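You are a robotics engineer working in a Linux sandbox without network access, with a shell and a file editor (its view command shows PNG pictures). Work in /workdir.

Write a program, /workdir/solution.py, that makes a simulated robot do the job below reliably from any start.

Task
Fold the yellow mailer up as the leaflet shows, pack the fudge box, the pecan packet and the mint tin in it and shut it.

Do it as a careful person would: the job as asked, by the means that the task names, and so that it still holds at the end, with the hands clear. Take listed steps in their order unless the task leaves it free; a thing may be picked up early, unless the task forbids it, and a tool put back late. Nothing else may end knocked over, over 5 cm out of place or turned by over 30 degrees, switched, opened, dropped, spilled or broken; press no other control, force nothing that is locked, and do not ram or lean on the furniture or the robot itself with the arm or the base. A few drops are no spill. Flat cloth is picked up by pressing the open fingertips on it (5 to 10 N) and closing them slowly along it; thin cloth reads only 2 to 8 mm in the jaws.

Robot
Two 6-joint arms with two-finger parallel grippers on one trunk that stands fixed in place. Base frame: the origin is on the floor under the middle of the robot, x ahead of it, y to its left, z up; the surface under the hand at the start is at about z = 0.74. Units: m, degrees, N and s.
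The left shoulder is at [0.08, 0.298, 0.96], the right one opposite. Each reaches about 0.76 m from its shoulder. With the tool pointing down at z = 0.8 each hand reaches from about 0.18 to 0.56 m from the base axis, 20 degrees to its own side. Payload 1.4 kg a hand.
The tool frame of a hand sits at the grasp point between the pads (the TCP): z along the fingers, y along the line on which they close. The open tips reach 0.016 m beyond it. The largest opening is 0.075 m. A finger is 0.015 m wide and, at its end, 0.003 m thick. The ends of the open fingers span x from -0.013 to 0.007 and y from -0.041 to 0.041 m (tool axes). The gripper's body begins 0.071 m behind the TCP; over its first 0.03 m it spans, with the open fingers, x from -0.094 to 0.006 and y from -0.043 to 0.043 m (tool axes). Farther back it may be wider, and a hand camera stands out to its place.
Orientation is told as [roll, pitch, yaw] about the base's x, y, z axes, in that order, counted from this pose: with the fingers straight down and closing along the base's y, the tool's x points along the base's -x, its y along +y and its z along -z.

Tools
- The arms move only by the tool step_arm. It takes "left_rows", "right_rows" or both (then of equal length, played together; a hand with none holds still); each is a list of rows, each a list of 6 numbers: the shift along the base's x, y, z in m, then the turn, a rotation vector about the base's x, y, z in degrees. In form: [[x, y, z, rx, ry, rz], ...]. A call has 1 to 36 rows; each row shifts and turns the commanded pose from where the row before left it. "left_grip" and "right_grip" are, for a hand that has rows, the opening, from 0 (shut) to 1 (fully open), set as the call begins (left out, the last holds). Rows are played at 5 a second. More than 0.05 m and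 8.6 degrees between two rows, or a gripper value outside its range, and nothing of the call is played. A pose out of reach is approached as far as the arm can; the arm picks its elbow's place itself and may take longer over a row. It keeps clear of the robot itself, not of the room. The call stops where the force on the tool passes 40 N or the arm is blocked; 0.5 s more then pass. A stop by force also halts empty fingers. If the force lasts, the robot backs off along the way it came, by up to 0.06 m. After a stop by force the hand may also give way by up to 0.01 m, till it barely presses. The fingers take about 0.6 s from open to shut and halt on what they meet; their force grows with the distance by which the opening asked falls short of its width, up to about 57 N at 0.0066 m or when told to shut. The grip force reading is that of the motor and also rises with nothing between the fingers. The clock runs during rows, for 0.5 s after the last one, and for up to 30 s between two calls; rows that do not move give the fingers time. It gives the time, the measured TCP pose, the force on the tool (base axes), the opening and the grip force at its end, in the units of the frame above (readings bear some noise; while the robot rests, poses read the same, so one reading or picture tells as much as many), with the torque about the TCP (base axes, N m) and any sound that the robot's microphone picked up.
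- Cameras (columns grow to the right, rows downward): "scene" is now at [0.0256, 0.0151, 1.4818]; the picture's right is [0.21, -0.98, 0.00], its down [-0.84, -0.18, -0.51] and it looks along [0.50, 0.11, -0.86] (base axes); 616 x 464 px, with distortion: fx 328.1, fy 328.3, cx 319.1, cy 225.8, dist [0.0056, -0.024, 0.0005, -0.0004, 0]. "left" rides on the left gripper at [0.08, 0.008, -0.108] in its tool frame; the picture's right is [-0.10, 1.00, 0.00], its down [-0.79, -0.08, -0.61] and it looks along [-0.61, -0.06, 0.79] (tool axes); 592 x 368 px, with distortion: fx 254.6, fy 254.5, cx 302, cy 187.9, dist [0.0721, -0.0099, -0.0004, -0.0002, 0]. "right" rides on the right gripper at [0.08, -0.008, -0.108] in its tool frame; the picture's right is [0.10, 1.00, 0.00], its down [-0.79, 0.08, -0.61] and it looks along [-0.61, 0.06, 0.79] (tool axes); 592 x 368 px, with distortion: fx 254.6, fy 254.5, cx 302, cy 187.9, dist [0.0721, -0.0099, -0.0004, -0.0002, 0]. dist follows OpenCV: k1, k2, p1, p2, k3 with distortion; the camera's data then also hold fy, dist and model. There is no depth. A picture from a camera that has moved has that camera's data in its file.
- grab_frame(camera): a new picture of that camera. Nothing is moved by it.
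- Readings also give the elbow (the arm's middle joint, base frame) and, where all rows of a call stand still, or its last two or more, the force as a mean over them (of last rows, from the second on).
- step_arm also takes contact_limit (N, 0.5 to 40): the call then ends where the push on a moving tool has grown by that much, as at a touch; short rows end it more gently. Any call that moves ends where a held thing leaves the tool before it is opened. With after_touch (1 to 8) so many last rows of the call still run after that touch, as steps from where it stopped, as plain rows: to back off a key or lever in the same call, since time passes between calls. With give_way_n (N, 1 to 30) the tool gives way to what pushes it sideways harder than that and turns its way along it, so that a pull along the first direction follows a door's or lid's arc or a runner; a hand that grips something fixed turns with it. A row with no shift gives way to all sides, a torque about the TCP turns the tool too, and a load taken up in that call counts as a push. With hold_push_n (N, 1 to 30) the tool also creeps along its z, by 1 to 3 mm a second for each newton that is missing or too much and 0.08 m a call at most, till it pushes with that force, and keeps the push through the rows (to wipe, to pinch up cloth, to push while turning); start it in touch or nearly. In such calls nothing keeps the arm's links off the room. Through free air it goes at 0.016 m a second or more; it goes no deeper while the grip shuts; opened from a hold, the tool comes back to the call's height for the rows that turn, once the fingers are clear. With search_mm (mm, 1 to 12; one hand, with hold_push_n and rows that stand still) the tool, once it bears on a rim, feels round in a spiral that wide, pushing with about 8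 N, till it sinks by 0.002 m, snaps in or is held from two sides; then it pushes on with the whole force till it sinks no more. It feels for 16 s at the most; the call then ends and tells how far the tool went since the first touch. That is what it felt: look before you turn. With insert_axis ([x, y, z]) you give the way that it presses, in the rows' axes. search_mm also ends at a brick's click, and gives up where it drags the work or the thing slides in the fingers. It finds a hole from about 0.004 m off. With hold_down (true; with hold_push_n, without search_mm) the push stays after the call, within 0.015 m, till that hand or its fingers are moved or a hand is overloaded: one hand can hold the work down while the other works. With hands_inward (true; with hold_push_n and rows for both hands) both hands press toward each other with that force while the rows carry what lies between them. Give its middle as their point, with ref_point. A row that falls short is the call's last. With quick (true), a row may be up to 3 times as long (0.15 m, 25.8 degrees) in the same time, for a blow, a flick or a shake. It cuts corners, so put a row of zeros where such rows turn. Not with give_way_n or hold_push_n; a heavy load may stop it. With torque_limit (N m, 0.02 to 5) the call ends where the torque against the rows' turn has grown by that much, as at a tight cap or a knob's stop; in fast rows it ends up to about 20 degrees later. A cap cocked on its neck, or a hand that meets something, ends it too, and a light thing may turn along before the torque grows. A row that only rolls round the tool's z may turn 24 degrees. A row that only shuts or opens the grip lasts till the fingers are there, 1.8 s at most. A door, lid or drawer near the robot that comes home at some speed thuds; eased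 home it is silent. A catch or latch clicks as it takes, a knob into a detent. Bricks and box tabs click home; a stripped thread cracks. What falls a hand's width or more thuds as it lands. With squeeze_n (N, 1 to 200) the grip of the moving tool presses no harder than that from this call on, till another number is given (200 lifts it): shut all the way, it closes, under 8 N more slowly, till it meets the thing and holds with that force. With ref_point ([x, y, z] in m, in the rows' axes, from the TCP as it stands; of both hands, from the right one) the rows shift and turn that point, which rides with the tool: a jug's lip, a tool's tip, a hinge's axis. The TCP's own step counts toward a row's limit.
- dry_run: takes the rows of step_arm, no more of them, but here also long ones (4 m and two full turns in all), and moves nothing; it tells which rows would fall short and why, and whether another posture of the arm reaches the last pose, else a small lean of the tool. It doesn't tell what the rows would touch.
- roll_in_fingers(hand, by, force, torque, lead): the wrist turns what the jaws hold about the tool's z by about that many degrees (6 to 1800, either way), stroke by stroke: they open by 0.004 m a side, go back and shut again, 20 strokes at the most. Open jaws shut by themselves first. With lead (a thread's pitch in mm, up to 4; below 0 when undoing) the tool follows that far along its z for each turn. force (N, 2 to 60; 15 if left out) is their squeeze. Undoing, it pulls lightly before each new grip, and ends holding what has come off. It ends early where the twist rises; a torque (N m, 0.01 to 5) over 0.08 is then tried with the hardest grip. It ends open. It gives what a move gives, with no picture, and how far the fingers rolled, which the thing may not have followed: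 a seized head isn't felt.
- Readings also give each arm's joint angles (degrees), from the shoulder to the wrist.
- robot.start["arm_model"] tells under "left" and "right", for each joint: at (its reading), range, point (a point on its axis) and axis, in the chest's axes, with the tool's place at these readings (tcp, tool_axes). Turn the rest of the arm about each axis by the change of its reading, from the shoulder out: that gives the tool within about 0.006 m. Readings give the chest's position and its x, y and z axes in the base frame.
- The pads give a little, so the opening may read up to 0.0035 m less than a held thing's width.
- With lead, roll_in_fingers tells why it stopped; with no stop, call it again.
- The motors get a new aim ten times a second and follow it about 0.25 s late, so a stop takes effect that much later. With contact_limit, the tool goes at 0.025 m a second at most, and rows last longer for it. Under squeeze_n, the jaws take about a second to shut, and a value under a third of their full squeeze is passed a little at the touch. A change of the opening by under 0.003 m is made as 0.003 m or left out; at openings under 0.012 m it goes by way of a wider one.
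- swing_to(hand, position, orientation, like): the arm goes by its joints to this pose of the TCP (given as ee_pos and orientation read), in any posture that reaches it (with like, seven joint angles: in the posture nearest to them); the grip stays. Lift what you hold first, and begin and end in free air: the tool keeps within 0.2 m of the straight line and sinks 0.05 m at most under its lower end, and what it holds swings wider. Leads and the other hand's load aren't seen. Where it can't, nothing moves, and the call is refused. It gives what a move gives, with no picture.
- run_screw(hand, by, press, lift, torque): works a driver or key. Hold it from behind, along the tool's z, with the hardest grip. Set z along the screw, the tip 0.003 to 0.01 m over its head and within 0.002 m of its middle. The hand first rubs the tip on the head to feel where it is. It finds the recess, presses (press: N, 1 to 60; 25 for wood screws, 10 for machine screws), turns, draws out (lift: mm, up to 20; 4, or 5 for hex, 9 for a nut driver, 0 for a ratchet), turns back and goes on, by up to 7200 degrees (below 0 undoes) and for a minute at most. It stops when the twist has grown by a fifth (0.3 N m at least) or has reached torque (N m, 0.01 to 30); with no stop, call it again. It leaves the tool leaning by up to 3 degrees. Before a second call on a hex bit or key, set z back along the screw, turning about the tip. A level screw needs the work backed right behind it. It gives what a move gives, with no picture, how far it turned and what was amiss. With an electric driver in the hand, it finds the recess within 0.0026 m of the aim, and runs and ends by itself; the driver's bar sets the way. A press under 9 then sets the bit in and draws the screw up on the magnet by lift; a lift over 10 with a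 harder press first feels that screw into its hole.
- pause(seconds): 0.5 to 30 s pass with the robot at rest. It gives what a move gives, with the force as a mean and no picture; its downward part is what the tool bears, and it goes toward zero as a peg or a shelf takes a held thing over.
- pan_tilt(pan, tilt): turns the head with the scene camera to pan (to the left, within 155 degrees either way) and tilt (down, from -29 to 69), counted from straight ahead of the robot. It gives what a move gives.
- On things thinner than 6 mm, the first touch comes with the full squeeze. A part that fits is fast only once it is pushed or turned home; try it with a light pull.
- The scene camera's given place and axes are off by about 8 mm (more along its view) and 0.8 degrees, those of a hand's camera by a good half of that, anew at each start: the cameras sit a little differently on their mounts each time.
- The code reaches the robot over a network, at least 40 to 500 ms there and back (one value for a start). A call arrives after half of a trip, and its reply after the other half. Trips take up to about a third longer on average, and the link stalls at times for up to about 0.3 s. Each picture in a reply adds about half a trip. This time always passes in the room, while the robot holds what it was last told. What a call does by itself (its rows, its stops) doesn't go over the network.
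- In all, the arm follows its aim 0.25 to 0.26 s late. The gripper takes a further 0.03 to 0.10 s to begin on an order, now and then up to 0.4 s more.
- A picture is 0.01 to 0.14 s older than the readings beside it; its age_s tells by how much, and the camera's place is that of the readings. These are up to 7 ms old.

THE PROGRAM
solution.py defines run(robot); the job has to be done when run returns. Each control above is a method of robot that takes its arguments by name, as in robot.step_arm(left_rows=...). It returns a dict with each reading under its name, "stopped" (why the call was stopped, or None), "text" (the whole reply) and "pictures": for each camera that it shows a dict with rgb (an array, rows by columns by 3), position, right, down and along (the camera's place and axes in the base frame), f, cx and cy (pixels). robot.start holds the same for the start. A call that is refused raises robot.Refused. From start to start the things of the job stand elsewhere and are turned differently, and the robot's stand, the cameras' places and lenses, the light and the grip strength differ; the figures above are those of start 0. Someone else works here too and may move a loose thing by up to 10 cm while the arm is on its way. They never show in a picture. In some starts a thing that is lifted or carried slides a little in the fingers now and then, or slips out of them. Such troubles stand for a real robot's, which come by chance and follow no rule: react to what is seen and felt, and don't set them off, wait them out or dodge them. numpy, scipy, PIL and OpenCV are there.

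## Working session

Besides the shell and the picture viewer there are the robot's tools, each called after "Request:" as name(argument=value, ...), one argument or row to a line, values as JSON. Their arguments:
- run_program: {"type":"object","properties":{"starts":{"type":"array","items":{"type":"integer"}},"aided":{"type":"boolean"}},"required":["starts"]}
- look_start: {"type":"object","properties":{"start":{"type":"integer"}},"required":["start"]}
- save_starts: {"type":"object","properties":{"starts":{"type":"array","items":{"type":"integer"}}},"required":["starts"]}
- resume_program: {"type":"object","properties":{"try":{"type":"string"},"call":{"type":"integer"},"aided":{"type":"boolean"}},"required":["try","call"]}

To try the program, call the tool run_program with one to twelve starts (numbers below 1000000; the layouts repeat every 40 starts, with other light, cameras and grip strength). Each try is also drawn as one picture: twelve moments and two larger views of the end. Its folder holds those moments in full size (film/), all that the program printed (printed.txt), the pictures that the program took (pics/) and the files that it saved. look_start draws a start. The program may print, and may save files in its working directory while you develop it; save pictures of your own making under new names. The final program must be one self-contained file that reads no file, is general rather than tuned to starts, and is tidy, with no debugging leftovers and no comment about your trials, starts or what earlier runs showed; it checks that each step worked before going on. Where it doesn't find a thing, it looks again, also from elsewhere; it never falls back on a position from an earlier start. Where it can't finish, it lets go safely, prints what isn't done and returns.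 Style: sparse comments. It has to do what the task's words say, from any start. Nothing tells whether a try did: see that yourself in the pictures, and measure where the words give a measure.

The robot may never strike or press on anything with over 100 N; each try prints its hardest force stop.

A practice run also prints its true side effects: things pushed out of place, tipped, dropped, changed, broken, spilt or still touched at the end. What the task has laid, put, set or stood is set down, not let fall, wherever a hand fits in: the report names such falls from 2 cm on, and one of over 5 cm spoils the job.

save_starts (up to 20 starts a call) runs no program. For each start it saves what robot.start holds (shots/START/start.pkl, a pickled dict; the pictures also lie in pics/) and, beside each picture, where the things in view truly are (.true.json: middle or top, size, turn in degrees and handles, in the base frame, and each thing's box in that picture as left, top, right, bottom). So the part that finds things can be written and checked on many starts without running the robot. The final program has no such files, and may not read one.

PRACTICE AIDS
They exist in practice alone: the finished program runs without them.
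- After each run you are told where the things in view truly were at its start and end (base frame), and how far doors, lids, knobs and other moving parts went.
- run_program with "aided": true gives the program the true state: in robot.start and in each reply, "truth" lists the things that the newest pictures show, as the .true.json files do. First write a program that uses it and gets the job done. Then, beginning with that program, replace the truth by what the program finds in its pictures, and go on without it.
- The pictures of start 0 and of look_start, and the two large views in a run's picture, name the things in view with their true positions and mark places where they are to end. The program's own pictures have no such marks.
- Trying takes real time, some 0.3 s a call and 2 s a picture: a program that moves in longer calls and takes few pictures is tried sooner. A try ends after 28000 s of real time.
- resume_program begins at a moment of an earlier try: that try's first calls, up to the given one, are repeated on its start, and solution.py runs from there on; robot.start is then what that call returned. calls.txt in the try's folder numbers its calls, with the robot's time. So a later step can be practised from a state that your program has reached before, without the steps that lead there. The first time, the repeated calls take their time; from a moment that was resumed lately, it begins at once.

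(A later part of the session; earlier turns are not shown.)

```bash
cd /workdir && cat steps.py
```

```text
from sight import *

END = {'back': 1, 'front': -1}
FACING = {'back': 0, 'front': 180}
SIDE_WAY = (160, 66, 50), (134, 80, 60), (108, 87, 72), (90, 92, 85)
WALL_WAY = (35, 0, 55), (32, 15, 52), (28, 30, 48), (22, 45, 36), (16, 60, 22), (11, 75, 10), (7, 90, 0), (2, 115, -3), (-3, 147, -10)


def laid(x, y, yaw):
    """The mailer's frame for a place on the table; at yaw 0 its lid points away from the robot."""
    return np.array([x, y, TABLE]), turn(Z, yaw - 90)


def within(frame, pose):
    return frame[0] + frame[1] @ pose[0], frame[1] @ pose[1]


def between(stages, steps):
    stages = np.array(stages, float)
    for a, b in zip(stages, stages[1:]):
        n = int(np.abs((b - a) / steps).max()) + 1
        yield from (a + (b - a) * k / n for k in range(1, n + 1))


class Flap:
    """A panel as something to take hold of: a point of its crease, the ways out from it and along it, and its length."""

    def __init__(self, panel, side, crease, out, along, length):
        self.panel, self.side, self.length = panel, side, MM * length
        self.crease, self.out, self.along = MM * np.r_[crease, 0], out, along
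        self.parent = PANELS[panel][0]

    def grip(self, bent, up=0, lean=28, camera=1):
        """The pinch on it in the mailer's frame, with itself and its parent folded by these angles."""
        R, t = fold({self.parent: up, self.panel: bent})[self.panel]
        tip = self.crease + (self.length - .019) * self.out + MM * (2 + lean / 6) * self.along
        return MM * t + R @ tip, hand_axes(R @ (self.out * cos(lean) + self.along * sin(lean)), -camera * R @ self.along)


EARS = {(side, wall): Flap(f'{side} {wall} ear', side, (90 * s, 82 * end), s * X, end * Y, 48.3) for side, s in SIGN.items() for wall, end in END.items()}
FRONTS = [Flap('front', side, (38 * s, -54), -Y, s * X, 65) for side, s in SIGN.items()]
HOLDS = {side: Flap('front', side, (56 * s, -54), -Y, s * X, 65) for side, s in SIGN.items()}
LINERS = {side: Flap(side + ' liner', side, (165.1 * s, -27), s * X, Y, 62.9) for side, s in SIGN.items()}


def span_pose(hinge, inward, camera, lean, roll, width, push=0):
    """Open jaws across a flat panel: one fingertip stays just behind its crease and bears the push."""
    T = turn(np.cross(Z, inward), roll)
    lever = T @ inward * (width / 2 + .0015)
    tip = hinge + .0015 * inward + (.0007 + .006 * sin(abs(lean))) * Z - lever
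    return tip, T @ hand_axes(Z * cos(lean) + camera * sin(lean), camera), np.r_[-push * Z, np.cross(lever, -push * Z)]


class Folder(Sight):
    def point(self, side, x, y, z):
        """A point of the mailer's frame in mm, with x toward that side."""
        return self.t + MM * self.vector(side, x, y, z)

    def vector(self, side, x, y, z):
        return self.R @ [SIGN[side] * x, y, z]

    def axes(self, side, elevation, azimuth, camera=(0, -1, 0)):
        return hand_axes(self.vector(side, *slope(elevation, azimuth)), self.vector(side, *camera))

    def placed(self, pose):
        return within((self.t, self.R), pose)

    def lay(self, near=0):
        return np.array([*self.t[:2], near + wrap(self.yaw() + 90 - near)])

    def width(self, hand):
        return self.reply[hand + '_grip_width']

    def hover(self, hand, tip, R, width, shift):
        self.play({hand: self.swing(hand, tip, R, shift)}, **{hand + '_grip': width / .075})

    def check_place(self):
        if self.locate() > 14:
            raise Moved('the mailer has moved')

    def lift(self, hand, *shifts):
        self.arm[hand].q = self.arm[hand].joints(self.reply)
        self.move(hand, (None, None, 0 * Z), *[(self.tip(hand) + shift,) for shift in shifts])

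    def release(self, hand, width=.03, back=.05):
        self.move(hand, (None, None, 0 * Z), hold=1)
        self.move(hand, (None,), grip=width / .075, hold=3)
        tip, R = self.arm[hand].place()
        self.move(hand, (tip - back * R[:, 2],))

    def span(self, hand, flap, place, top=36):
        """Catches a flat panel's edge with one finger and rolls it up, so that it stays raised a little."""
        length = flap.length
        wide = min(.075, length + .016)
        behind, level = (wide - length) / 2, -np.degrees(.0035 / wide)
        place = place[0] + behind * place[1], *place[1:]
        tip, R, _ = span_pose(*place, level, wide)
        self.hover(hand, tip, R, wide, .08 * Z)
        if not self.holder:
            self.check_place()
        self.move(hand, (tip + .011 * Z, R), step=.02, hold=1)
        self.move(hand, span_pose(*place, level, wide, 1), span_pose(*place, level, wide, 12), step=.004, hold=1)
        held = 0
        for _ in range(5):
            self.move(hand, span_pose(*place, level, length + behind, 12), step=.002, hold=6, grip=(length - .012) / .075, squeeze_n=8)
            width = self.width(hand)
            self.say('caught', hand)
            self.move(hand, *[span_pose(*place, a, width, 12) for a in np.linspace(0, top, 6)], step=.01)
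            self.say('rolled', hand)
            held += self.reply[hand + '_gripper_force'] > 2
            self.move(hand, span_pose(*place, top, wide, 12), grip=wide / .075, step=.01, hold=2)
            if held == 2:
                break
            self.move(hand, span_pose(*place, level, wide, 12), step=.01, hold=1)
        self.lift(hand, .012 * Z, .06 * Z - .03 * place[1])
        self.say('spanned', hand)
        if not held:
            raise Trouble(f'the edge of the {flap.panel} was not caught')
        self.expect(flap.panel, 17)

    def span_place(self, flap, camera, lean):
        return self.t + self.R @ flap.crease, -self.R @ flap.out, camera * self.R @ flap.along, lean

    def plan_span(self, flap):
        """The best margin, hand and place for spanning that panel."""
        plans = []
        for hand in HANDS:
            for camera in (-1, 1):
                for lean in (0, 8, -8, 16):
                    place = self.span_place(flap, camera, lean)
                    poses = [span_pose(*place, roll, flap.length - .012) for roll in (-3, 18, 36)]
                    poses.append((poses[-1][0] + .05 * Z, poses[-1][1]))
                    plans.append((min(self.arm[hand].margin(poses), 25) - abs(lean) / 4, hand, place))
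        return max(plans, key=lambda plan: plan[0])

    def first_bend(self, flap):
        """The angle at which a panel is pinched: the hand has to clear the table."""
        return max(self.angles[flap.panel], 22 if self.angles.get(flap.parent, 0) > 25 else 55)

    def take(self, hand, flap, lean=28, camera=1):
        """Raises a panel if need be, brings one finger under it and pinches it."""
        up = self.angles.get(flap.parent, 0)
        if up < 25 and self.angles[flap.panel] < 12:
            _, spanner, place = self.plan_span(flap)
            self.away(OTHER[spanner])
            self.span(spanner, flap, place)
            if spanner != hand:
                self.away(spanner)
            self.locate()
        raised = self.angles[flap.panel]
        tip, R = self.placed(flap.grip(self.first_bend(flap), up, lean, camera))
        if up > 25 or raised > 36:
            self.hover(hand, tip, R, .045, .02 * Z - .04 * R[:, 2])
            self.check_place()
            self.move(hand, (tip - .04 * R[:, 2], R), (tip,), step=.01, hold=1)
            return self.pinch(hand, flap.panel)
        out = self.R @ flap.out
        edge = self.t + self.R @ flap.crease + flap.length * (out * cos(raised) + Z * sin(raised))
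        middle = edge - .019 * (out * cos(55) + Z * sin(55)) + .0225 * (Z * cos(55) - out * sin(55))
        start = tip + out * ((middle - tip) @ out) + Z * (max(middle[2], TABLE + .015) - tip[2])
        way = out + Z * max(0, raised - 20) / 23
        self.hover(hand, start, R, .045, .03 * way + .04 * Z)
        self.check_place()
        self.move(hand, (start + .03 * way, R), (start,), step=.008, hold=1)
        self.say('scooped', hand)
        self.doubts[flap.panel] = 20
        self.pinch(hand, flap.panel, tip)

    def pinch(self, hand, panel, tip=None, squeeze=200):
        self.move(hand, (tip,), grip=0, squeeze_n=squeeze, step=.003, hold=4 + (squeeze < 200))
        self.say('pinched', hand)
        self.check_hold(hand, panel)

    def check_hold(self, hand, panel):
        if self.width(hand) < .001:
            raise Trouble(f'the {panel} is not in the fingers')

    def carry(self, hand, grip, stages, push=0):
        """Leads the pinched mailer through stages: x, y, yaw and the angles that the grip takes."""
        steps = [.02, .02, 6, 6, 6][:len(stages[0])]
        self.move(hand, *[(*within(laid(*s[:3]), grip(*s[3:])), -push * Z) for s in between(stages, steps)], hold=1)
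        self.t, self.R = laid(*stages[-1][:3])
        self.check_hold(hand, 'mailer')

    def outline(self):
        frames = fold(self.angles)
        return MM * np.concatenate([frames[name][1] + panel[3] @ frames[name][0].T for name, panel in PANELS.items()])

    def lane(self, yaw, x, outline):
        """The place nearest to x at which the mailer, so turned, is clear of the robot and the leaflet."""
        reach = outline @ laid(0, 0, yaw)[1][0]
        return min(max(x, .12 - reach.min()), self.leaflet - .015 - reach.max())

    def plan_carry(self, hand, grip, goal):
        """How much of the way to the goal would be left and its cost, and the stages that this hand can lead it through."""
        here, outline, arm, plans = self.lay(), self.outline(), self.arm[hand], []
        try:
            first = arm.posture(*self.placed(grip))
        except OutOfReach:
            return (np.inf, 0), []
        for swing in (goal[2] - here[2]) % 360 - np.array([0, 360]):
            for x, y in ((.38, 0), (.34, 0), (.36, .05), (.36, -.05)):
                yaws = np.linspace(here[2], here[2] + swing, int(abs(swing) / 15) + 2)
                stages = [here, *[(self.lane(yaw, x, outline), y, yaw) for yaw in yaws], (*goal[:2], yaws[-1])]
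                q, least, done = first, 20, [here]
                for stage in between(stages, (.04, .04, 15)):
                    q, error = arm.real.solve(*within(laid(*stage), grip), q)
                    room = arm.room(q) if error < 5e-4 else 0
                    if room < 7:
                        break
                    least = min(least, room)
                    done.append(stage)
                left = abs(wrap(done[-1][2] - goal[2])) + 400 * np.linalg.norm(done[-1][:2] - goal[:2])
                plans.append(((round(left / 5), abs(swing) / 20 + 40 * abs(y) - least), done))
        return min(plans, key=lambda plan: plan[0])

    def wall_start(self, hand, wall):
        yaw = FACING[wall] - SIGN[hand] * WALL_WAY[0][0]
        return np.array([self.lane(yaw, .42 if wall == 'front' else .39, self.outline()), .06 * SIGN[hand], yaw])

    def ears(self, wall):
        """The ear by which each hand may raise this wall; its other ear has to stay flat."""
        sides = [side for side in HANDS if self.angles[f'{OTHER[side]} {wall} ear'] < 8]
        return {side if wall == 'back' else OTHER[side]: EARS[side, wall] for side in sides}

    def flap_room(self, hand, flap, lean=28, camera=1, bends=()):
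        up = self.angles.get(flap.parent, 0)
        poses = [self.placed(flap.grip(bent, up, lean, camera)) for bent in (self.first_bend(flap), *bends)]
        room = self.arm[hand].margin([(poses[0][0] - .04 * poses[0][1][:, 2] + .02 * Z, poses[0][1]), *poses])
        if room < 3 or up > 25 or self.angles[flap.panel] > 12:
            return room
        on_table = (self.t + self.R @ (flap.crease + (flap.length + .012) * flap.out))[0] > self.edge + .02
        return min(room, self.plan_span(flap)[0] + 2) if on_table else -1

    def wall_way(self, hand, wall):
        start, goal, s, now = self.lay(FACING[wall]), self.wall_start(hand, wall), SIGN[hand], self.angles[wall]
        way = [(np.interp(up, [30, 90], [goal[0], .42]), s * np.interp(up, [0, 90], [.06, .04]), FACING[wall] - s * yaw, up, bent) for yaw, up, bent in WALL_WAY]
        return [(*start, now, self.first_bend(self.ears(wall)[hand])), *[stage for stage in way if stage[3] > now - 5]]

    def ready_hand(self, wall):
        """The hand that can raise this wall from where the mailer lies."""
        for hand, ear in self.ears(wall).items():
            way = self.wall_way(hand, wall)
            poses = [within(laid(*s[:3]), ear.grip(s[4], s[3])) for s in between(way, (.04, .04, 15, 15, 15))]
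            if abs(way[0][2] - way[1][2]) < 40 and self.flap_room(hand, ear) > 6 and self.arm[hand].margin(poses) > 4:
                return hand

    def lead(self, wall):
        """Takes the mailer by a flap toward a place from which this wall is raised."""
        plans = []
        flaps = [*FRONTS, *self.ears('back').values(), *self.ears('front').values()] if self.angles['front'] < 25 else FRONTS
        for flap in flaps:
            goals = [self.wall_start(hand, wall) for hand, ear in self.ears(wall).items() if flap.parent != wall or flap is ear]
            cost = 6 * (flap.panel == 'front') + 8 * (self.angles[flap.panel] < 12)
            for hand in HANDS:
                for lean in (0, -18, 18):
                    for camera in (1, -1):
                        if self.flap_room(hand, flap, lean, camera, (70, 85)) > 5:
                            for goal in goals:
                                (left, effort), stages = self.plan_carry(hand, flap.grip(85, 0, lean, camera), goal)
                                plans.append(((left, effort + cost), stages, hand, flap, lean, camera))
        if not plans:
            raise Trouble('no flap of the mailer is within reach')
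        score, stages, hand, flap, lean, camera = min(plans, key=lambda plan: plan[0])
        self.note('lead', score, np.round(stages[-1], 2), hand, flap.panel, lean, camera)
        self.take(hand, flap, lean, camera)
        stages = [(*stages[0], self.first_bend(flap)), *[(*stage, 85) for stage in stages]]
        self.expect(flap.panel, max(self.angles[flap.panel], 42), 3 if self.angles[flap.panel] > 60 else 10)
        self.carry(hand, lambda bent: flap.grip(bent, 0, lean, camera), stages)
        self.let_go(hand)

    def let_go(self, hand):
        self.say('let go', hand)
        self.release(hand, .04)
        self.holder, self.angles['front'] = None, min(self.angles['front'], 75)
        self.away(hand)
        self.locate()

    def raise_wall(self, wall):
        """By one of its ears, bends a wall well over and brings it back."""
        for _ in range(5):
            hand = self.ready_hand(wall)
            if hand:
                break
            self.lead(wall)
        else:
            raise Trouble('the mailer could not be turned')
        ear, s = self.ears(wall)[hand], SIGN[hand]
        self.take(hand, ear)
        stages = self.wall_way(hand, wall)
        grip = lambda up, bent: ear.grip(bent, up)
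        self.doubts.update({wall: 35, ear.panel: 20})
        self.carry(hand, grip, stages, 2)
        self.say('top', hand)
        self.carry(hand, grip, [*stages[:-4:-1], (.40, -.06 * s, 180 - 15 * s, 82, 0) if wall == 'front' else (.40, 0, 0, 75, 0)], 0)
        self.expect(wall, 72, 3 if wall == 'front' else 12)
        self.expect(ear.panel, 5, 10 if wall == 'back' else 3)
        self.say('back', hand)
        self.let_go(hand)

    def sweep(self, hand, wall):
        """Pushes an ear in with the fingertips, as far as its crease goes."""
        s, end, up = SIGN[hand], END[wall], self.angles[wall]

        def pose(bent, gap=0):
            R, t = fold({wall: up, f'{hand} {wall} ear': bent})[f'{hand} {wall} ear']
            tip = MM * (t + R @ [s * 124, end * 70, -4 - gap])
            return self.t + self.R @ tip, self.axes(hand, 55, end * np.interp(bent, [0, 140], [10, -20]), (-1, -.6, .8))
        tip, R = pose(0, 16)
        self.hover(hand, tip, R, 0, self.vector(hand, .045, 0, .07))
        self.move(hand, (tip + self.vector(hand, .045, 0, .005), R), (tip,), step=.015)
        self.say('behind', hand)
        self.move(hand, *map(pose, range(0, 91, 10)), step=.01)
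        self.say('90', hand)
        self.move(hand, *map(pose, range(100, 151, 10)), step=.01, hold=1)
        self.say('swept', hand)
        self.move(hand, pose(120, 6), (self.point(hand, 125, end * 18, 30),), (self.point(hand, 160, end * 18, 90),), step=.02)
        self.say('out', hand)
        self.expect(f'{hand} {wall} ear', 76)

    def hold_front(self, hand, goal=(.40, 0, 0)):
        """Takes the front wall, brings the mailer to its place and holds it down with that wall upright."""
        if self.holder == hand:
            return
        if self.holder:
            self.let_go(self.holder)
        flap = HOLDS[hand]
        self.take(hand, flap, 28, -1)
        self.carry(hand, lambda bent: flap.grip(bent, 0, 28, -1), [(*self.lay(), self.first_bend(flap)), (*self.lay(), 88), (*goal, 88)])
        self.press(hand, 6)
        self.holder, self.angles['front'] = hand, 88
        self.locate()
        self.say('held', hand)

    def fold_ears(self, hand):
        self.hold_front(OTHER[hand])
        if self.angles[hand + ' liner'] < 10:
            self.span(hand, LINERS[hand], self.span_place(LINERS[hand], -1, 8))
        for wall in ('back', 'front'):
            self.locate()
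            self.sweep(hand, wall)
        if hand == LEFT:
            self.away(hand)

    def press(self, hand, force):
        self.move(hand, (None, None, -force * Z), hold=1)

    def side_pose(self, hand, x, z, elevation=90, lean=28):
        """A pose whose jaws close across the hand's own side of the mailer."""
        back = cos(lean) * slope(elevation, 0) - sin(lean) * Y
        return self.point(hand, x, np.interp(z, [20, 50], [-12, -22]), z), hand_axes(self.vector(hand, *back), self.vector(hand, 0, -1, 0))

    def side_way(self, hand, *stages, **options):
        self.move(hand, *[self.side_pose(hand, *stage) for stage in stages], **{'step': .012, **options})

    def stand(self, hand):
        """Stands a side up between the open jaws and pinches it together with the front ear."""
        self.hover(hand, *self.side_pose(hand, 225, 23, 42), .045, .06 * Z)
        self.side_way(hand, (225, 23, 42), (197, 23, 42))
        self.say('under', hand)
        self.side_way(hand, (179, 41, 45), (147, 61, 52), (116, 67, 68, 30), (94, 63, 85, 38), (92, 51, 90, 38), step=.015)
        self.say('stood', hand)
        self.doubts[hand + ' wall'] = 30
        self.pinch(hand, 'side wall')
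        self.expect(hand + ' wall', 88)
        self.press(hand, 8)

    def crease_side(self, hand):
        """Stands a side up and lets it spring back half way; from there it cannot lever the ears up."""
        self.hover(hand, *self.side_pose(hand, 240, 6, 42), 0, .06 * Z)
        self.side_way(hand, (240, 6, 42), (216, 6, 42), step=.01)
        self.side_way(hand, (199, 24, 43), (180, 46, 46), *SIDE_WAY, step=.015, hold=3)
        self.say('stood', hand)
        self.side_way(hand, SIDE_WAY[1], (185, 75, 55), (205, 140, 60), step=.02)
        self.expect(hand + ' wall', 45)

    def right_back(self, hand):
        """Brings the back wall upright by its ear; the other side, pressed against its other ear, keeps it so."""
        ear = EARS[hand, 'back']
        up, bent = self.angles['back'], self.angles[ear.panel]
        self.hover(hand, *self.placed(ear.grip(bent, up, 42)), .03, .085 * Z)
        self.move(hand, self.placed(ear.grip(bent, up, 42)), step=.012)
        self.pinch(hand, ear.panel, squeeze=14)
        self.move(hand, *[self.placed(ear.grip(88, a, 42)) for a in np.linspace(up, 90, 6)], (None, None, self.vector(hand, 0, -1.5, -2)), step=.008, hold=1)
        self.say('upright', hand)
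        self.move(OTHER[hand], (None, None, self.vector(OTHER[hand], -4, 0, -11)), hold=2)
        self.release(hand, .025, .07)
        self.move(hand, self.side_pose(hand, 130, 150, 70))
        self.expect('back', 86, 10)

    def roll(self, hand):
        """Stands a half raised side up and rolls its liner over the ears, down between the open jaws."""
        self.side_way(hand, (215, 140, 50), (215, 60, 46), grip=0, step=.03)
        self.side_way(hand, *SIDE_WAY, step=.015)
        self.say('stood', hand)
        self.side_way(hand, (88, 92), grip=.044 / .075, squeeze_n=200, hold=1)
        self.side_way(hand, (82, 78), (80, 64), (80, 50, 92), step=.008)
        self.say('down', hand)
        self.side_way(hand, (77, 32, 95), (80, 20, 96), (86, 19, 96), step=.006)
        self.say('low', hand)

    def lock(self, hand):
        """Squeezes the liner's tabs over their slots, then eases off under a push, which drags them in."""
        for squeeze in (30, 45):
            self.move(hand, (None,), grip=0, squeeze_n=squeeze, hold=7)
            self.say('squeezed', hand)
            if self.width(hand) < .014:
                break
        self.press(hand, 11)
        self.move(hand, (None,), grip=(self.width(hand) + .002) / .075, squeeze_n=200, hold=4)
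        self.say('eased', hand)
        self.clicked = 'click' in self.reply['text']
        self.move(hand, (None, None, 0 * Z), grip=.4, hold=1)
        self.side_way(hand, (88, 110), step=.03)

    def seat(self, hand):
        tip, R = self.point(hand, 88, -20, 70), self.axes(hand, 80, -90, (1, 0, 0))
        self.hover(hand, tip, R, 0, .03 * Z)
        self.move(hand, (tip,), (None, None, -16 * Z), step=.01, hold=2)
        self.say('seated', hand)
        self.lift(hand, .04 * Z)
        for panel, angle in (('wall', 90), ('rim', 87), ('liner', 92)):
            self.expect(f'{hand} {panel}', angle, 1)
        for wall in END:
            self.expect(wall, 90, 2)

    def hold_side(self, hand):
        self.hover(hand, *self.side_pose(hand, 90, 48), .035, .06 * Z)
        self.side_way(hand, (90, 48))
        self.pinch(hand, 'side wall', squeeze=20)
        self.press(hand, 8)
        self.say('holds', hand)

    def fold_sides(self):
        self.hold_front(LEFT)
        self.locate()
        self.stand(RIGHT)
        self.release(LEFT, .04)
        self.holder = RIGHT
        self.locate()
        self.crease_side(LEFT)
        self.locate()
        self.right_back(LEFT)
        self.locate()
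        self.roll(LEFT)
        self.lock(LEFT)
        self.seat(LEFT)
        self.locate()
        self.hold_side(LEFT)
        self.release(RIGHT, .04, .03)
        self.move(RIGHT, self.side_pose(RIGHT, 130, 150, 70))
        self.expect('right wall', 46)
        self.holder = LEFT
        self.locate()
        self.roll(RIGHT)
        self.lock(RIGHT)
        self.seat(RIGHT)
        self.away(RIGHT)
        self.slide(LEFT)

    def slide(self, hand):
        """Slides the box, held by a side, to where its lid is in reach, and lets go."""
        tip, R = self.side_pose(hand, 90, 48)
        grip = self.R.T @ (tip - self.t), self.R.T @ R
        self.press(hand, 0)
        self.carry(hand, lambda: grip, [self.lay(), (.43, 0, 0)])
        self.release(hand, .03, .06)
        self.holder = None
        self.away(hand)
        self.locate()
```

```bash
cd /workdir && cat job.py dbg.py solution.py
```

```text
from pack import *


def wing_grip(hand, bent, lid, lean=54):
    s = SIGN[hand]
    R, t = fold({'back': 89, 'lid': lid, hand + ' wing': bent})[hand + ' wing']
    return MM * (t + R @ [120 * s, 186, 0]), hand_axes(R @ (s * X * cos(lean) + Y * sin(lean)), -R @ Y), R[:, 2]


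def outside(panel, x, depth, lid, flap=0):
    """A point on the outer face of the lid or its flap, so far from the crease, and the way into that face."""
    R, t = fold({'back': 89, 'lid': lid, 'flap': flap})[panel]
    return MM * (t + R @ [x, PANELS[panel][1][1] + depth, -2.5]), R[:, 2]


class Job(Packer):
    def __init__(self, robot):
        super().__init__(robot)
        self.holder, self.items = None, {}

    def both(self, ways, hold=0, step=.03, **options):
        self.play({h: self.trace(h, way, step) for h, way in ways.items()}, hold, **options)

    def leave_wing(self, hand, width):
        self.move(hand, (None, None, 0 * Z), grip=width / .075, hold=3)
        tip, R = self.arm[hand].place()
        tip = tip - .035 * R[:, 2]
        self.move(hand, (tip,), (tip + self.vector(hand, .06, .005, .01),), (self.point(hand, 200, -50, 150), self.axes(hand, 45, -50)), step=.02)

    def fold_wings(self):
        """Folds both wings in, brings the lid down till they are in the box, and creases it."""
        def wing(hand, bent, lid):
            tip, R, inward = wing_grip(hand, bent, lid)
            if hand == LEFT and bent > 55:
                R = turn(unit(np.cross(inward, -R[:, 2])), (bent - 55) * .68) @ R
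                tip = tip + .0085 * unit(R[:, 1] * (R[:, 1] @ inward))
            return *self.placed((tip, R)), self.R @ inward * bent * .03 - 1.5 * Z

        def on_lid(lid, push):
            tip, inward = outside('lid', -20, 75, lid)
            return *self.placed((tip, hand_axes(slope(55, 180), -X))), push * self.R @ inward
        self.locate()
        grips = {h: wing(h, 0, 0)[:2] for h in HANDS}
        self.play({h: self.swing(h, tip, R, -.06 * R[:, 2]) for h, (tip, R) in grips.items()}, left_grip=.5, right_grip=.5)
        self.check_place()
        self.both({h: [grips[h]] for h in HANDS}, 1, .012)
        self.both({h: [(None,)] for h in HANDS}, 4, left_grip=0, right_grip=0, squeeze_n=200)
        self.say('pinched', *HANDS)
        for hand in HANDS:
            self.check_hold(hand, hand + ' wing')
        for stages, options in (([(0, 0, 0), (54, 54, 0)], {}), ([(56, 56, 0), (97, 93, 0)], {'left_grip': .02 / .075}), ([(97, 93, 0), (97, 93, 42)], {})):
            self.both({h: [wing(h, stage[k], stage[2]) for stage in between(stages, (5, 5, 3))] for k, h in enumerate(HANDS)}, 1, **options)
            self.say('folded', *HANDS)
        self.press(RIGHT, 1.5)
        self.leave_wing(LEFT, .03)
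        tip, R, inward = on_lid(40, 1)
        self.move(LEFT, (self.point(LEFT, 170, 30, 170), R), (tip - .025 * inward,), grip=0)
        self.move(LEFT, on_lid(40, 0), on_lid(43, 1), step=.008, hold=1)
        self.say('on', *HANDS)
        self.leave_wing(RIGHT, .018)
        self.move(LEFT, *[on_lid(lid, lid / 25) for lid in range(48, 89, 5)], on_lid(88, 5), hold=2)
        self.say('down', LEFT)
        self.move(LEFT, *[on_lid(lid, 0) for lid in range(83, 30, -7)], (self.point(LEFT, 150, 40, 180),))
        self.expect('lid', 62)
        for hand in HANDS:
            self.expect(hand + ' wing', 88)
        self.away()
        self.locate()
        self.say('wings')

    def brace(self):
        """Plants the left fingertips on the table behind the box, as a stop for it."""
        tip, R = self.placed((MM * np.array([22, 86, 3]), hand_axes(slope(66, 180), -X)))
        self.hover(LEFT, tip, R, 0, self.vector(LEFT, .03, .01, .1))
        self.move(LEFT, (tip + self.vector(LEFT, .005, .005, .015), R), (tip,), (None, None, -12 * Z), step=.015, hold=1)
        self.say('planted', LEFT)

    def bend_flap(self):
        """Bends the flat flap by pressing it down over the front wall."""
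        def pose(lid, flap, push=1):
            tip, inward = outside('flap', 5, 42, lid, flap)
            return *self.placed((tip - .003 * inward, hand_axes(slope(np.interp(flap, [0, 80], [50, 34]), -60), np.array([.3, -1, 0])))), push * np.interp(flap, [0, 20, 80], [1.5, 3.5, 5.5]) * self.R @ inward
        tip, R, _ = pose(61, 0)
        self.hover(RIGHT, tip, R, 0, .04 * Z)
        self.move(RIGHT, (tip, R), *[pose(*stage) for stage in between([(61, 0), (86, 0), (86, 41), (84, 61)], (3, 6))], step=.01, hold=1)
        self.say('bent', *HANDS)
        self.move(RIGHT, self.in_front(-110, 75), self.in_front(-140, 100), step=.015)
        self.expect('flap', 23)

    def in_front(self, y, z, push=0, down=0):
        return self.point(RIGHT, -7, y, z), self.axes(RIGHT, 45, -50), self.vector(RIGHT, 0, push, -down)

    def tuck(self):
        """Creases the flap by its edge, pushes it in over the front wall by its face, and presses the lid home."""
        at = self.in_front

        def face(lid, flap, down):
            tip, inward = outside('flap', 0, 37, lid, flap)
            return self.t + self.R @ (tip + .001 * inward - MM * np.array([7, 4, 2])), None, self.R @ (inward * np.interp(flap, [50, 100], [0, 4.2]) - down * Z)
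        self.move(LEFT, (None, None, self.vector(LEFT, 0, -1.5, -14)), hold=1)
        self.move(RIGHT, at(-125, 88), step=.02)
        self.say('before', RIGHT)
        for pose in (at(-102, 84, 1.5), at(-90, 68, 3.5), at(-76, 57, 4), at(-68, 56, 4)):
            self.move(RIGHT, pose, step=.006, hold=1)
            self.say('edge', *HANDS)
        self.move(RIGHT, at(-85, 58), at(-115, 85), at(-105, 135), at(-76, 130), step=.015)
        for stages in (((54, 48, 0), (54, 85, 0)), ((54, 85, 0), (51, 113, 0)), ((51, 113, 0), (58, 113, 1.5)), ((58, 113, 1.5), (67, 110, 2.5))):
            self.move(RIGHT, *[face(*stage) for stage in between(stages, (3, 6, 5))], hold=1)
            self.say('face', *HANDS)
        self.move(RIGHT, at(-66, 72), at(-85, 90), at(-70, 130), at(-28, 130), step=.01)
        self.say('back', RIGHT)
        self.move(RIGHT, at(-30, 100, 0, 2), at(-34, 70, 0, 5), at(-34, 70, 0, 12), step=.008, hold=3)
        self.say('shut', *HANDS)
        self.lift(RIGHT, .01 * Z, .07 * Z)

    def shut(self):
        self.brace()
        self.bend_flap()
        self.t = self.t + self.R @ [0, .004, 0]
        self.tuck()
        self.lift(LEFT, self.vector(LEFT, .03, .01, .1))
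        self.away()
        self.expect('lid', 90)
        self.expect('flap', 88)
        self.locate()
        self.play({RIGHT: self.swing(RIGHT, *self.vantage(RIGHT, self.point(RIGHT, 40, 0, 60), self.vector(RIGHT, *slope(50, 0)), self.vector(RIGHT, 1, 0, 0), .13))}, 2, right_grip=1)
        self.look(RIGHT)
        self.away()

    def recover(self):
        """Opens the hands where they are, takes them clear and looks where the mailer has got to."""
        for hand in HANDS:
            self.arm[hand].rest(self.reply)
            if self.tip(hand)[2] < .97:
                self.loaded = False
                self.release(hand, min(self.width(hand) + .025, .075), .03)
                self.lift(hand, .04 * Z)
        self.holder = None
        self.away()

    def insist(self, step, *args, tries=3):
        for attempt in range(tries):
            try:
                if attempt and step != self.survey:
                    self.locate()
                self.note('STEP', step.__name__, *args)
                return step(*args)
            except Trouble as trouble:
                self.note('TROUBLE', step.__name__, trouble, self.where())
                if attempt == tries - 1:
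                    raise
                self.recover()

    def work(self):
        self.call('pan_tilt', pan=0, tilt=60)
        self.insist(self.survey)
        self.surveyed()
        self.insist(self.clear_table, tries=5)
        for wall in ('front', 'back'):
            self.insist(self.raise_wall, wall)
        for hand in HANDS:
            self.insist(self.fold_ears, hand)
        self.insist(self.fold_sides, tries=1)
        floor = 2 * HALF
        for name, size in ITEMS.items():
            self.insist(self.pack, name, floor)
            floor += size[2]
        self.insist(self.fold_wings, tries=1)
        self.insist(self.shut, tries=1)
import sys,pickle,glob,os,time,traceback,datetime
from core import *
from dev import tsum,SH
np.set_printoptions(precision=4,suppress=True,linewidth=200)
def readlog(d):
    f=open(sorted(glob.glob(f'/workdir/runs/{d}*/log.pkl'))[0],'rb'); o=[]
    while True:
        try: o.append(pickle.load(f))
        except Exception: return o
class Dbg:
    def dinit(s,resume=None):
        s.n=0; s.log=open('log.pkl','wb'); s.fake=type(s.robot).__name__=='Fake'; s.digest=[]; s.wall0=datetime.datetime.now()
        if resume:
            L=readlog(resume[0]); last=[e for e in L if e['n']<=resume[1] and e['name']!='state' or e['n']==resume[1] and len(resume)>2 and e['args']==resume[2]][-1]
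            last=[e for e in L if e['n']<=resume[1]][-1] if len(resume)==2 else last
            pickle.dump(last,s.log)
            s.__dict__.update(last['d']); s.n=resume[1]; s.digest=[]
            b=glob.glob(f'/workdir/runs/{resume[0]}*/backdrop.pkl')
            if b: s.backdrop=pickle.load(open(b[0],'rb')); pickle.dump(s.backdrop,open('backdrop.pkl','wb'))
            if s.fake:
                for h in HANDS: s.robot.c[h]=list(s.arm[h].command); s.robot.q[h]=s.arm[h].q
    def dump(s,name='state',a=None):
        d={k:v for k,v in s.__dict__.items() if k not in('robot','log','n','fake','backdrop','digest','wall0')}; d['reply']={k:v for k,v in s.reply.items() if k not in('pictures','arm_model')}
        pickle.dump(dict(n=s.n,name=name,args=a,d=d),s.log); s.log.flush()
    def call(s,name,**a):
        r=super().call(name,**a); s.n+=1
        s.dump(name,a)
        if name=='grab_frame' and not s.fake:
            p=r['pictures'][a['camera']]; pickle.dump(p,open(f"p{s.n:03d}_{a['camera']}.pkl",'wb'))
        ex=' '.join(l for l in r['text'].split('\n') if not l.startswith(('time','left_','right_','chest','head','left joints','right joints')))
        if ex.strip() and name!='grab_frame': print(f'  <{s.n}>',ex[:200])
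        return r
    def say(s,tag,*hs):
        o=f'[{s.n}] {tag} '
        for h in hs:
            t=s.tip(h); e=s.arm[h].place()[0]-t; F=np.array(s.reply[h+'_force'])
            if hasattr(s,'R'): t,e,F=s.R.T@(t-s.t),s.R.T@e,s.R.T@F
            o+=f'{h[0]}{np.round(t*1e3).astype(int)} e{np.round(e*1e3).astype(int)} F{np.round(F).astype(int)} w{s.reply[h+"_grip_width"]*1e3:.1f}/{s.reply[h+"_gripper_force"]:.0f} '.replace('  ',' ').replace('  ',' ').replace('[ ','[')
        print(o,'|',tsum(s.reply)); s.dump()
    def truthpose(s):
        for t in s.reply.get('truth',[]):
            if t['name']=='yellow mailer': return np.array([*t['centre'][:2],.74]),turn(Z,t['yaw'])
    def surveyed(s):
        s.gauge=(np.zeros(3),np.eye(3))
        if s.truthpose(): t,R=s.truthpose(); G=s.R@R.T; s.gauge=(s.t-G@t,G); s.note('SURVEY gauge',(s.t-t)*1e3,np.degrees(rotvec(G))[2:],'foot',s.foot[:,:2].ravel())
        pickle.dump(s.backdrop,open('backdrop.pkl','wb'))
    def note(s,*a):
        o=f"[{s.n}] {s.reply.get('time',0):.0f}s "+' '.join(str(np.round(np.array(x,float),2) if isinstance(x,(tuple,np.ndarray)) else x) for x in a); print(o); s.dump('state',str(a[0]))
        if a[0] in('TROUBLE','END'): s.digest.append(o+' | '+tsum(s.reply))
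    def seen(s,shape,share):
        o=f'[{s.n}] see q{share:.2f} '
        if s.truthpose() and hasattr(s,'gauge'):
            t,R=s.truthpose(); t,R=s.gauge[0]+s.gauge[1]@t,s.gauge[1]@R
            e=R.T@(shape.t-t)*1e3; a=wrap(shape.yaw-np.degrees(np.arctan2(R[1,0],R[0,0]))); o+=f'err({e[0]:.1f},{e[1]:.1f},{a:.1f}) '
            if np.linalg.norm(e)+2*abs(a)>9: s.digest.append(o)
        o+=f'moved {np.linalg.norm(shape.t-s.t)*1e3:.0f}/{wrap(shape.yaw-s.yaw()):.0f} '+' '.join(f'{SHORT[n]}~{shape.angles[n]:.0f}' for n,d in s.doubts.items() if d>5)
        print(o,'|',tsum(s.reply))
    def seen_item(s,name,score,middle,yaw):
        o=f'[{s.n}] item {name} {score:.2f} {middle[:2].round(3)} {yaw:.0f}'
        for t in s.reply.get('truth',[]):
            if t['name']==name: o+=f" err{np.round((middle-s.gauge[0]-s.gauge[1]@t['centre'])[:2]*1e3)} {wrap(yaw-t['yaw'],180):.0f} tilt {t['tilt']}"
        print(o)
    def guarded(s,f,*a):
        try: f(*a)
        except Exception as e:
            traceback.print_exc(file=sys.stdout,limit=-3); s.digest.append(f'[{s.n}] FAILED {e!r}')
        s.note('END',s.wall0.strftime('%H:%M:%S'),datetime.datetime.now().strftime('%H:%M:%S'))
        print('\n'*3+'DIGEST\n'+'\n'.join(x[:200] for x in s.digest[-12:]))
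NAMES={'front wall':'front','back wall':'back','lid':'lid','tuck flap':'flap'}
for h in HANDS: NAMES.update({f'{h} front ear':f'{h} front ear',f'{h} back ear':f'{h} back ear',f'{h} outer wall':f'{h} wall',f'{h} wall top':f'{h} rim',f'{h} inner wall':f'{h} liner',f'{h} lid wing':f'{h} wing'})
SHORT={v:SH[k] for k,v in NAMES.items()}
def where(s): return '>'.join(f.name for f in traceback.extract_tb(sys.exc_info()[2])[2:])
Dbg.where=where
import sys; sys.path.insert(0,'/workdir')
from dbg import *
from job import *
class B(Dbg,Job): pass
def run(robot):
    b=B(robot); b.dinit(); b.guarded(b.work)
```

```bash
cd /workdir && cat see.py
```

```text
from core import *
from scipy.ndimage import map_coordinates

TABLE = .74
MM = .001
HALF = 1.35
ITEMS = {'fudge box': (85, 48, 18), 'pecan packet': (75, 50, 17), 'mint tin': (70, 44, 17)}
REDNESS = {'fudge box': (-.04, .39), 'pecan packet': (.39, 2), 'mint tin': (-2, -.12)}
FINGER = (0, .01, .002), (.05, .052, .02), (.075, .105, .035), (.095, .105, .04)


def mirrored(half):
    return half + [(-x, y) for x, y in half[::-1]]


def make_panels():
    """Each panel's parent, a point and the direction of its crease, and its outline, in mm on the flat blank."""
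    panels = {
        'base': (None, (0, 0), X, mirrored([(93.4, -54), (93.4, 54)])),
        'front': ('base', (0, -54), -X, mirrored([(4, -108.6), (9, -112.5), (11, -119), (90, -119), (90, -54)])),
        'back': ('base', (0, 54), X, mirrored([(90, 54), (90, 119)])),
        'lid': ('back', (0, 119), X, mirrored([(82, 119), (82, 223.7)])),
        'flap': ('lid', (0, 223.7), X, mirrored([(77, 223.7), (77, 264), (74.6, 273), (68, 279.4), (59, 281.8)]))}
    ear = [(90, 57), (136, 57), (138.3, 60), (138.3, 104), (116, 117), (90, 117.5)]
    wing = [(82, 121), (95, 124), (110, 134), (125, 150), (137.7, 168), (137.7, 199), (82, 216.5)]
    for side, s in SIGN.items():
        for name, parent, outline in (
                ('front ear', 'front', [(x, -y) for x, y in ear]), ('back ear', 'back', ear), ('wing', 'lid', wing),
                ('wall', 'base', [(93.4, -55.4), (158.3, -55.4), (158.3, 55.4), (93.4, 55.4)]),
                ('rim', side + ' wall', [(158.3, -50.8), (165.1, -50.8), (165.1, 50.8), (158.3, 50.8)]),
                ('liner', side + ' rim', [(165.1, -50.8), (228, -49.5), (228, 49.5), (165.1, 50.8)])):
            panels[f'{side} {name}'] = parent, (s * outline[0][0], 0), -s * Y, [(s * x, y) for x, y in outline]
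    for name, (parent, point, axis, outline) in panels.items():
        order = 1 if cv2.contourArea(np.float32(outline), True) > 0 else -1
        panels[name] = parent, np.r_[point, 0.], axis, np.c_[outline[::order], np.zeros(len(outline))]
    return panels


PANELS = make_panels()


def fold(angles):
    """Each panel's axes and origin in the mailer's frame."""
    frames = {'base': (np.eye(3), HALF * Z)}
    for name, (parent, point, axis, _) in PANELS.items():
        if parent:
            (R, t), bend = frames[parent], turn(axis, angles.get(name, 0))
            frames[name] = R @ bend, t + R @ (point - bend @ point)
    return frames


def border(outline, step=4):
    """Points along an outline, with its directions and the outward ones."""
    marks = []
    for a, b in zip(outline, np.roll(outline, -1, 0)):
        n = max(1, int(np.linalg.norm(b - a) / step))
        marks += [(a + (b - a) * (k + .5) / n, unit(b - a), np.cross(unit(b - a), Z)) for k in range(n)]
    return np.swapaxes(marks, 0, 1)


BORDERS = {name: border(panel[3]) for name, panel in PANELS.items()}


def least_squares(residuals, x, rounds=3):
    for _ in range(rounds):
        r = residuals(x)
        J = np.array([residuals(x + 1e-5 * e) - r for e in np.eye(len(x))]).T / 1e-5
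        w = (1 + r ** 2 / 4) ** -.5
        x = x - np.linalg.lstsq(J * w[:, None], r * w, rcond=None)[0]
    return x


class View:
    """A picture with its camera."""

    def __init__(self, picture):
        self.rgb = picture['rgb']
        self.p = np.array(picture['position'], float)
        self.R = Rotation.from_matrix(np.array([picture[k] for k in ('right', 'down', 'along')]).T).as_matrix()
        self.told = self.p, self.R
        self.K = np.array([[picture['f'], 0, picture['cx']], [0, picture.get('fy', picture['f']), picture['cy']], [0, 0, 1.]])
        self.dist = np.array(picture.get('dist', [0] * 5), float)
        r, g, b = np.moveaxis(self.rgb.astype(np.float32), 2, 0)
        self.yellow = np.minimum(r, 1.4 * g) - b
        self.share = self.yellow / (np.maximum(r, g) + 12)
        self.hidden = np.zeros(r.shape, np.uint8)

    def project(self, points):
        c = (points - self.p) @ self.R
        x, y = np.moveaxis(c[..., :2] / np.maximum(c[..., 2:], .001), -1, 0)
        k1, k2, p1, p2, k3 = self.dist
        r = np.minimum(x * x + y * y, 3)
        gain = 1 + r * (k1 + r * (k2 + r * k3))
        bent = np.stack([x * gain + 2 * p1 * x * y + p2 * (r + 2 * x * x), y * gain + 2 * p2 * x * y + p1 * (r + 2 * y * y)], -1)
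        return np.clip(bent * np.diag(self.K)[:2] + self.K[:2, 2], -3000, 3000)

    def on_plane(self, pixels, z):
        flat = cv2.undistortPoints(np.array(pixels, float).reshape(-1, 1, 2), self.K, self.dist).reshape(-1, 2)
        rays = np.c_[flat, np.ones(len(flat))] @ self.R.T
        return self.p + rays * (z - self.p[2]) / rays[:, 2:]

    def sample(self, image, pixels, outside=0):
        return map_coordinates(image, [pixels[..., 1], pixels[..., 0]], order=1, cval=outside, output=np.float32)

    def clear(self, pixels):
        return self.sample(self.hidden, pixels, 1) == 0

    def grid(self, middle, reach, cell, z):
        """The points of a level grid about the middle, and their pixels; reach and cell are in mm."""
        x, y = np.meshgrid(*[m + MM * cell * np.arange(-(r // cell), r // cell + 1) for m, r in zip(middle, reach * np.ones(2))])
        points = np.stack([x, y, np.full(x.shape, z)], -1)
        return points, self.project(points)

    def hide_limb(self, a, b, radius):
        for point in np.linspace(a, b, 12):
            cv2.circle(self.hidden, np.int32(self.project(point)), int(radius * self.K[0, 0] / max((point - self.p) @ self.R[:, 2], .1)), 1, -1)

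    def hide_hand(self, tip, R, width, margin=8):
        mask = np.zeros_like(self.hidden)
        parts = [[(x, y, -up) for up in (.078, .11) for x in (-.105, .006) for y in (-.055, .055)]]
        for s in (-1, 1):
            parts.append([point for up, back, thick in FINGER for point in ((.005, s * width / 2, -up), (.005, s * (width / 2 + thick), -up), (-back, s * width / 2, -up))])
        for part in parts:
            cv2.fillConvexPoly(mask, cv2.convexHull(np.int32(self.project(tip + np.array(part) @ R.T))), 1)
        self.hidden |= cv2.dilate(mask, np.ones((2 * margin + 1,) * 2))

    def apex(self, near):
        """Where a fingertip ends in front of the card, close to that pixel."""
        u, v = np.meshgrid(near[0] + np.arange(-30, 30, .25), near[1] + np.arange(-26, 26, .25))
        yellow = self.sample(self.yellow, np.stack([u, v], -1))
        card = self.sample(self.share, np.stack([u, v], -1)) > .45
        if card.mean() < .5:
            return None
        level = cv2.blur(yellow * card, (41, 41)) / (cv2.blur(np.float32(card), (41, 41)) + 1e-6)
        labels = cv2.connectedComponents(np.uint8(yellow <= np.maximum(.55 * level, 15)))[1]
        finger = labels == np.bincount(labels[-1][labels[-1] > 0], minlength=2)[1:].argmax() + 1
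        if not finger.any():
            return None
        top = v[finger].min()
        end, stem = finger & (v < top + 1.5), finger & (abs(v - top - 6) < .5)
        if top < v.min() + 2 or not stem.any() or np.ptp(u[stem]) > 14 or abs(u[stem].mean() - u[end].mean()) > 4:
            return None
        return np.array([u[end].mean(), top])


def flat_shape(yaw, cell=4, size=300):
    image = np.zeros((2 * size // cell + 1,) * 2, np.float32)
    for panel in PANELS.values():
        cv2.fillPoly(image, [np.int32((panel[3] @ turn(Z, yaw).T + size)[:, :2] / cell * 16)], 1, shift=4)
    return image


def find_blank(view, middle, reach, yaws, cell=4):
    """The place and turn at which the flat blank covers the yellow best, and the share of it that is seen yellow."""
    points, pixels = view.grid(middle, reach + 300, cell, TABLE + .0027)
    evidence = np.float32(np.where(view.sample(view.share, pixels) > .42, 1, -.4) * view.clear(pixels))
    best = -np.inf,
    for yaw in yaws:
        shape = flat_shape(yaw, cell)
        _, score, _, (i, j) = cv2.minMaxLoc(cv2.matchTemplate(evidence, shape, cv2.TM_CCORR))
        best = max(best, (score / shape.sum(), *points[j + 300 // cell, i + 300 // cell, :2], yaw))
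    return np.array([best[1], best[2], TABLE]), best[3], best[0]


def flat_outline():
    shape, marks = flat_shape(0, 1), np.concatenate(list(BORDERS.values()), 1)
    outside = [shape[tuple(np.int32(np.round(marks[0] + d * marks[2] + 300))[:, 1::-1].T)] == 0 for d in (2, 4, 6)]
    return marks[:, np.all(outside, 0)]


OUTLINE = flat_outline()


def outward(view, points, along, out):
    """The pixels of points on an edge, the outward directions there, and the pixels per mm."""
    pixels = view.project(points)
    step = view.project(points + MM * along) - pixels
    scale = np.linalg.norm(step, axis=1, keepdims=True) + 1e-9
    across = step[:, ::-1] * [1, -1] / scale
    return pixels, across * np.sign(((view.project(points + MM * out) - pixels) * across).sum(1, keepdims=True)), scale


def match_edge(view, pixels, across, reach):
    """For pixels of the card's outline: the nearby edge of the yellow, and which were found."""
    steps = np.arange(-reach - 3, reach + 3.1, .5)
    line = pixels[:, None] + across[:, None] * steps[:, None]
    yellow, share = view.sample(view.yellow, line), view.sample(view.share, line)
    rows = np.arange(len(pixels))[:, None]
    window = (yellow[:, 4:-8] - yellow[:, 8:-4]).argmax(1)[:, None] + np.arange(1, 12)
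    slope = yellow[rows, window]
    offset = steps[window[:, 0]] + .5 * np.clip((slope - slope[:, -1:]) / (slope[:, :1] - slope[:, -1:] + .001), 0, 1).sum(1) - .25
    found = (share[rows, window][:, 0] > .45) & (share[rows, window][:, -1] < .3) & view.clear(line[rows, window]).all(1) & view.clear(pixels)
    return pixels + across * offset[:, None], found


def place_camera(view, t, R, spread=(.02, .05)):
    """Moves the camera to where it sees the flat blank as pictured; tells how much of the outline fits."""
    points, along, out = OUTLINE @ R.T
    points = t + MM * (points + 2 * HALF * Z)
    p, axes, x = view.p, view.R, np.zeros(6)

    def residuals(x):
        view.p, view.R = p + spread[0] * x[:3], rotation(spread[1] * x[3:]) @ axes
        return np.r_[((view.project(points) - edge) * across * np.sqrt(np.minimum(scale, 1))).sum(1)[found] / max(.5, reach / 4), x]
    for reach in (20, 20, 12, 8, 4, 3):
        pixels, across, scale = outward(view, points, along, out)
        edge, found = match_edge(view, pixels, across, reach)
        x = least_squares(residuals, x)
        misfit = residuals(x)[:-6]
    return int((abs(misfit) < 2.5).sum())


class Shape:
    """The partly folded mailer as a camera sees it."""

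    def __init__(self, view, t, yaw, angles):
        self.view, self.t, self.yaw, self.angles = view, t, yaw, angles
        self.faces, R = {}, turn(Z, yaw)
        for name, (axes, origin) in fold(angles).items():
            axes, origin = R @ axes, t + MM * R @ origin
            self.faces[name] = axes, origin + MM * HALF * axes[:, 2] * np.sign((view.p - origin) @ axes[:, 2])

    def changed(self, shift=0, yaw=0, angles={}):
        return Shape(self.view, self.t + shift, self.yaw + yaw, {**self.angles, **angles})

    def mask(self):
        mask = np.zeros_like(self.view.hidden)
        for name, (axes, origin) in self.faces.items():
            cv2.fillPoly(mask, [np.int32(16 * self.view.project(origin + MM * PANELS[name][3] @ axes.T))], 1, shift=4)
        return mask

    def marks(self):
        return np.concatenate([BORDERS[name] @ axes.T * [[[MM]], [[1]], [[1]]] + np.outer(X, origin)[:, None] for name, (axes, origin) in self.faces.items()], 1)

    def score(self, evidence):
        return float(evidence[self.mask() > 0].sum())

    def slid(self, evidence, reach):
        """The best score within so many pixels, and the shape that is moved there."""
        mask = self.mask()
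        left, top, width, height = cv2.boundingRect(mask)
        area = np.pad(evidence, reach)[top:top + height + 2 * reach, left:left + width + 2 * reach]
        _, score, _, place = cv2.minMaxLoc(cv2.matchTemplate(area, np.float32(mask[top:top + height, left:left + width]), cv2.TM_CCORR))
        middle = self.view.project(self.t + .02 * Z)
        return score, self.changed(np.diff(self.view.on_plane([middle, middle + place - reach], TABLE + .02), axis=0)[0])

    def fitted(self, expected, doubts):
        """The shape whose outline lies on the edges of the yellow, with its angles near those expected."""
        names, shape = list(doubts), self
        spread = np.array([doubts[name] for name in names], float)
        x = np.r_[0, 0, 0, [(self.angles[name] - expected[name]) / doubts[name] for name in names]]

        def build(x):
            return self.changed(np.r_[.02 * x[:2], 0], 5 * x[2], dict(zip(names, [expected[name] for name in names] + spread * x[3:])))

        def residuals(x):
            return np.r_[((self.view.project(build(x).marks()[0][used]) - edge[used]) * across[used]).sum(1) / max(.7, reach / 3), x]
        for reach in (5, 3, 2):
            mask, (pixels, across, _) = shape.mask(), outward(self.view, *shape.marks())
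            edge, used = match_edge(self.view, pixels, across, reach)
            for step in (-2.5, 2, 4):
                used &= (self.view.sample(mask, pixels + step * across) > .5) == (step < 0)
            x = least_squares(residuals, x, 2)
            shape = build(x)
        return shape


def find_mailer(view, t, yaw, expected, doubts):
    """The shape near the expected one that explains the yellow best, and the share of the yellow that it explains."""
    evidence = np.float32(np.where(view.share > .42, 1, np.where(view.rgb.max(2) > 30, -1, 0)) * (view.hidden == 0))
    start = Shape(view, t, yaw, expected)
    near = cv2.dilate(start.mask(), np.ones((101, 101)))
    total, best = (evidence[near > 0] > 0).sum() + 1, (-np.inf, start)
    loose = [name for name in doubts if doubts[name] > 5]

    def bend(shape):
        for name in loose:
            tries = [shape.changed(angles={name: a}) for a in np.arange(-2.5, 2.6, .25) * doubts[name] + expected[name] if -6 < a < 115]
            shape = max(tries, key=lambda s: s.score(evidence) - 12 * ((s.angles[name] - expected[name]) / doubts[name]) ** 2)
        return shape
    for yaws, reach in (([0], 4), (range(-12, 13, 4), 25), (range(-60, 61, 6), 60)):
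        backs = expected['back'] + doubts['back'] * np.arange(-1.5, 1.6, .75) if 'back' in loose else [expected['back']]
        shape = max((start.changed(0, a, {'back': back}).slid(evidence, reach) for a in yaws for back in backs), key=lambda found: found[0])[1]
        shape = bend(bend(shape).slid(evidence, 5)[1]).fitted(expected, doubts)
        best = max(best, (shape.score(evidence) / total, shape), key=lambda found: found[0])
        if best[0] > .9:
            break
    return best[1], best[0]


def find_leaflet(view):
    """The two ends of the foot of the white board that stands behind the work, or None."""
    points, pixels = view.grid((.72, 0), (260, 620), 4, TABLE)
    white = np.log(view.sample(view.rgb.min(2), pixels) + 12)
    u, v = np.meshgrid(*[np.arange(-240, 241, 4)] * 2)
    best = 0, None
    for yaw in range(-24, 25, 2):
        depth, along = u * cos(yaw) + v * sin(yaw), v * cos(yaw) - u * sin(yaw)
        steps = [(abs(along - middle) < 45) * np.sign(depth) * (abs(depth) < 18) for middle in (-135, -45, 45, 135)]
        steps += [(abs(depth - 30) < 20) * np.sign(190 - end * along) * (abs(end * along - 190) < 30) * 1 for end in (-1, 1)]
        steps = np.array([cv2.filter2D(white, -1, np.float32(step / (step > 0).sum())) for step in steps])
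        score = (steps[:4].min(0) + steps.mean(0)) * (abs(points[..., 1]) < .42)
        if score.max() > best[0]:
            best = score.max(), points[np.unravel_index(score.argmax(), score.shape)] + np.outer([-.19, .19], turn(Z, yaw)[:, 1])
    return best


def find_item(view, name, middle, reach, yaws, cell, floor=TABLE):
    """The score, place and turn of the best white label in a rim of that item's colour."""
    length, width, height = ITEMS[name]
    points, pixels = view.grid(middle, np.add(reach, 48), cell, floor + MM * height)
    image = np.stack([view.sample(view.rgb[..., k], pixels) for k in (0, 1)], -1) + 5
    pale = np.log(image.min(2) + 7)
    u, v = np.meshgrid(*[cell * np.arange(-(48 // cell), 48 // cell + 1)] * 2)
    best, inner = (-np.inf,), (slice(48 // cell, -(48 // cell)),) * 2
    for yaw in yaws:
        a, b = u * cos(yaw) + v * sin(yaw), v * cos(yaw) - u * sin(yaw)
        sides = []
        for out, along in ((a - .435 * length, b / width), (-a - .435 * length, b / width), (b - .39 * width, a / length), (-b - .39 * width, a / length)):
            kernel = -out * np.exp(-out ** 2 / 14) * (abs(along) < .36)
            sides.append(cv2.filter2D(pale, -1, kernel / np.where(kernel > 0, kernel[kernel > 0].sum(), -kernel[kernel < 0].sum()))[inner])
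        rim = cv2.filter2D(image, -1, np.float32(abs(np.maximum(abs(a) - .435 * length, abs(b) - .39 * width) - 4) < 4))[inner]
        redness = np.log(rim[..., 0] / rim[..., 1])
        score = (np.mean(sides, 0) + np.min(sides, 0)) * (redness > REDNESS[name][0]) * (redness < REDNESS[name][1])
        k = np.unravel_index(score.argmax(), score.shape)
        best = max(best, (score[k], points[inner][k] - MM * height * Z, yaw), key=lambda found: found[0])
    return best
```

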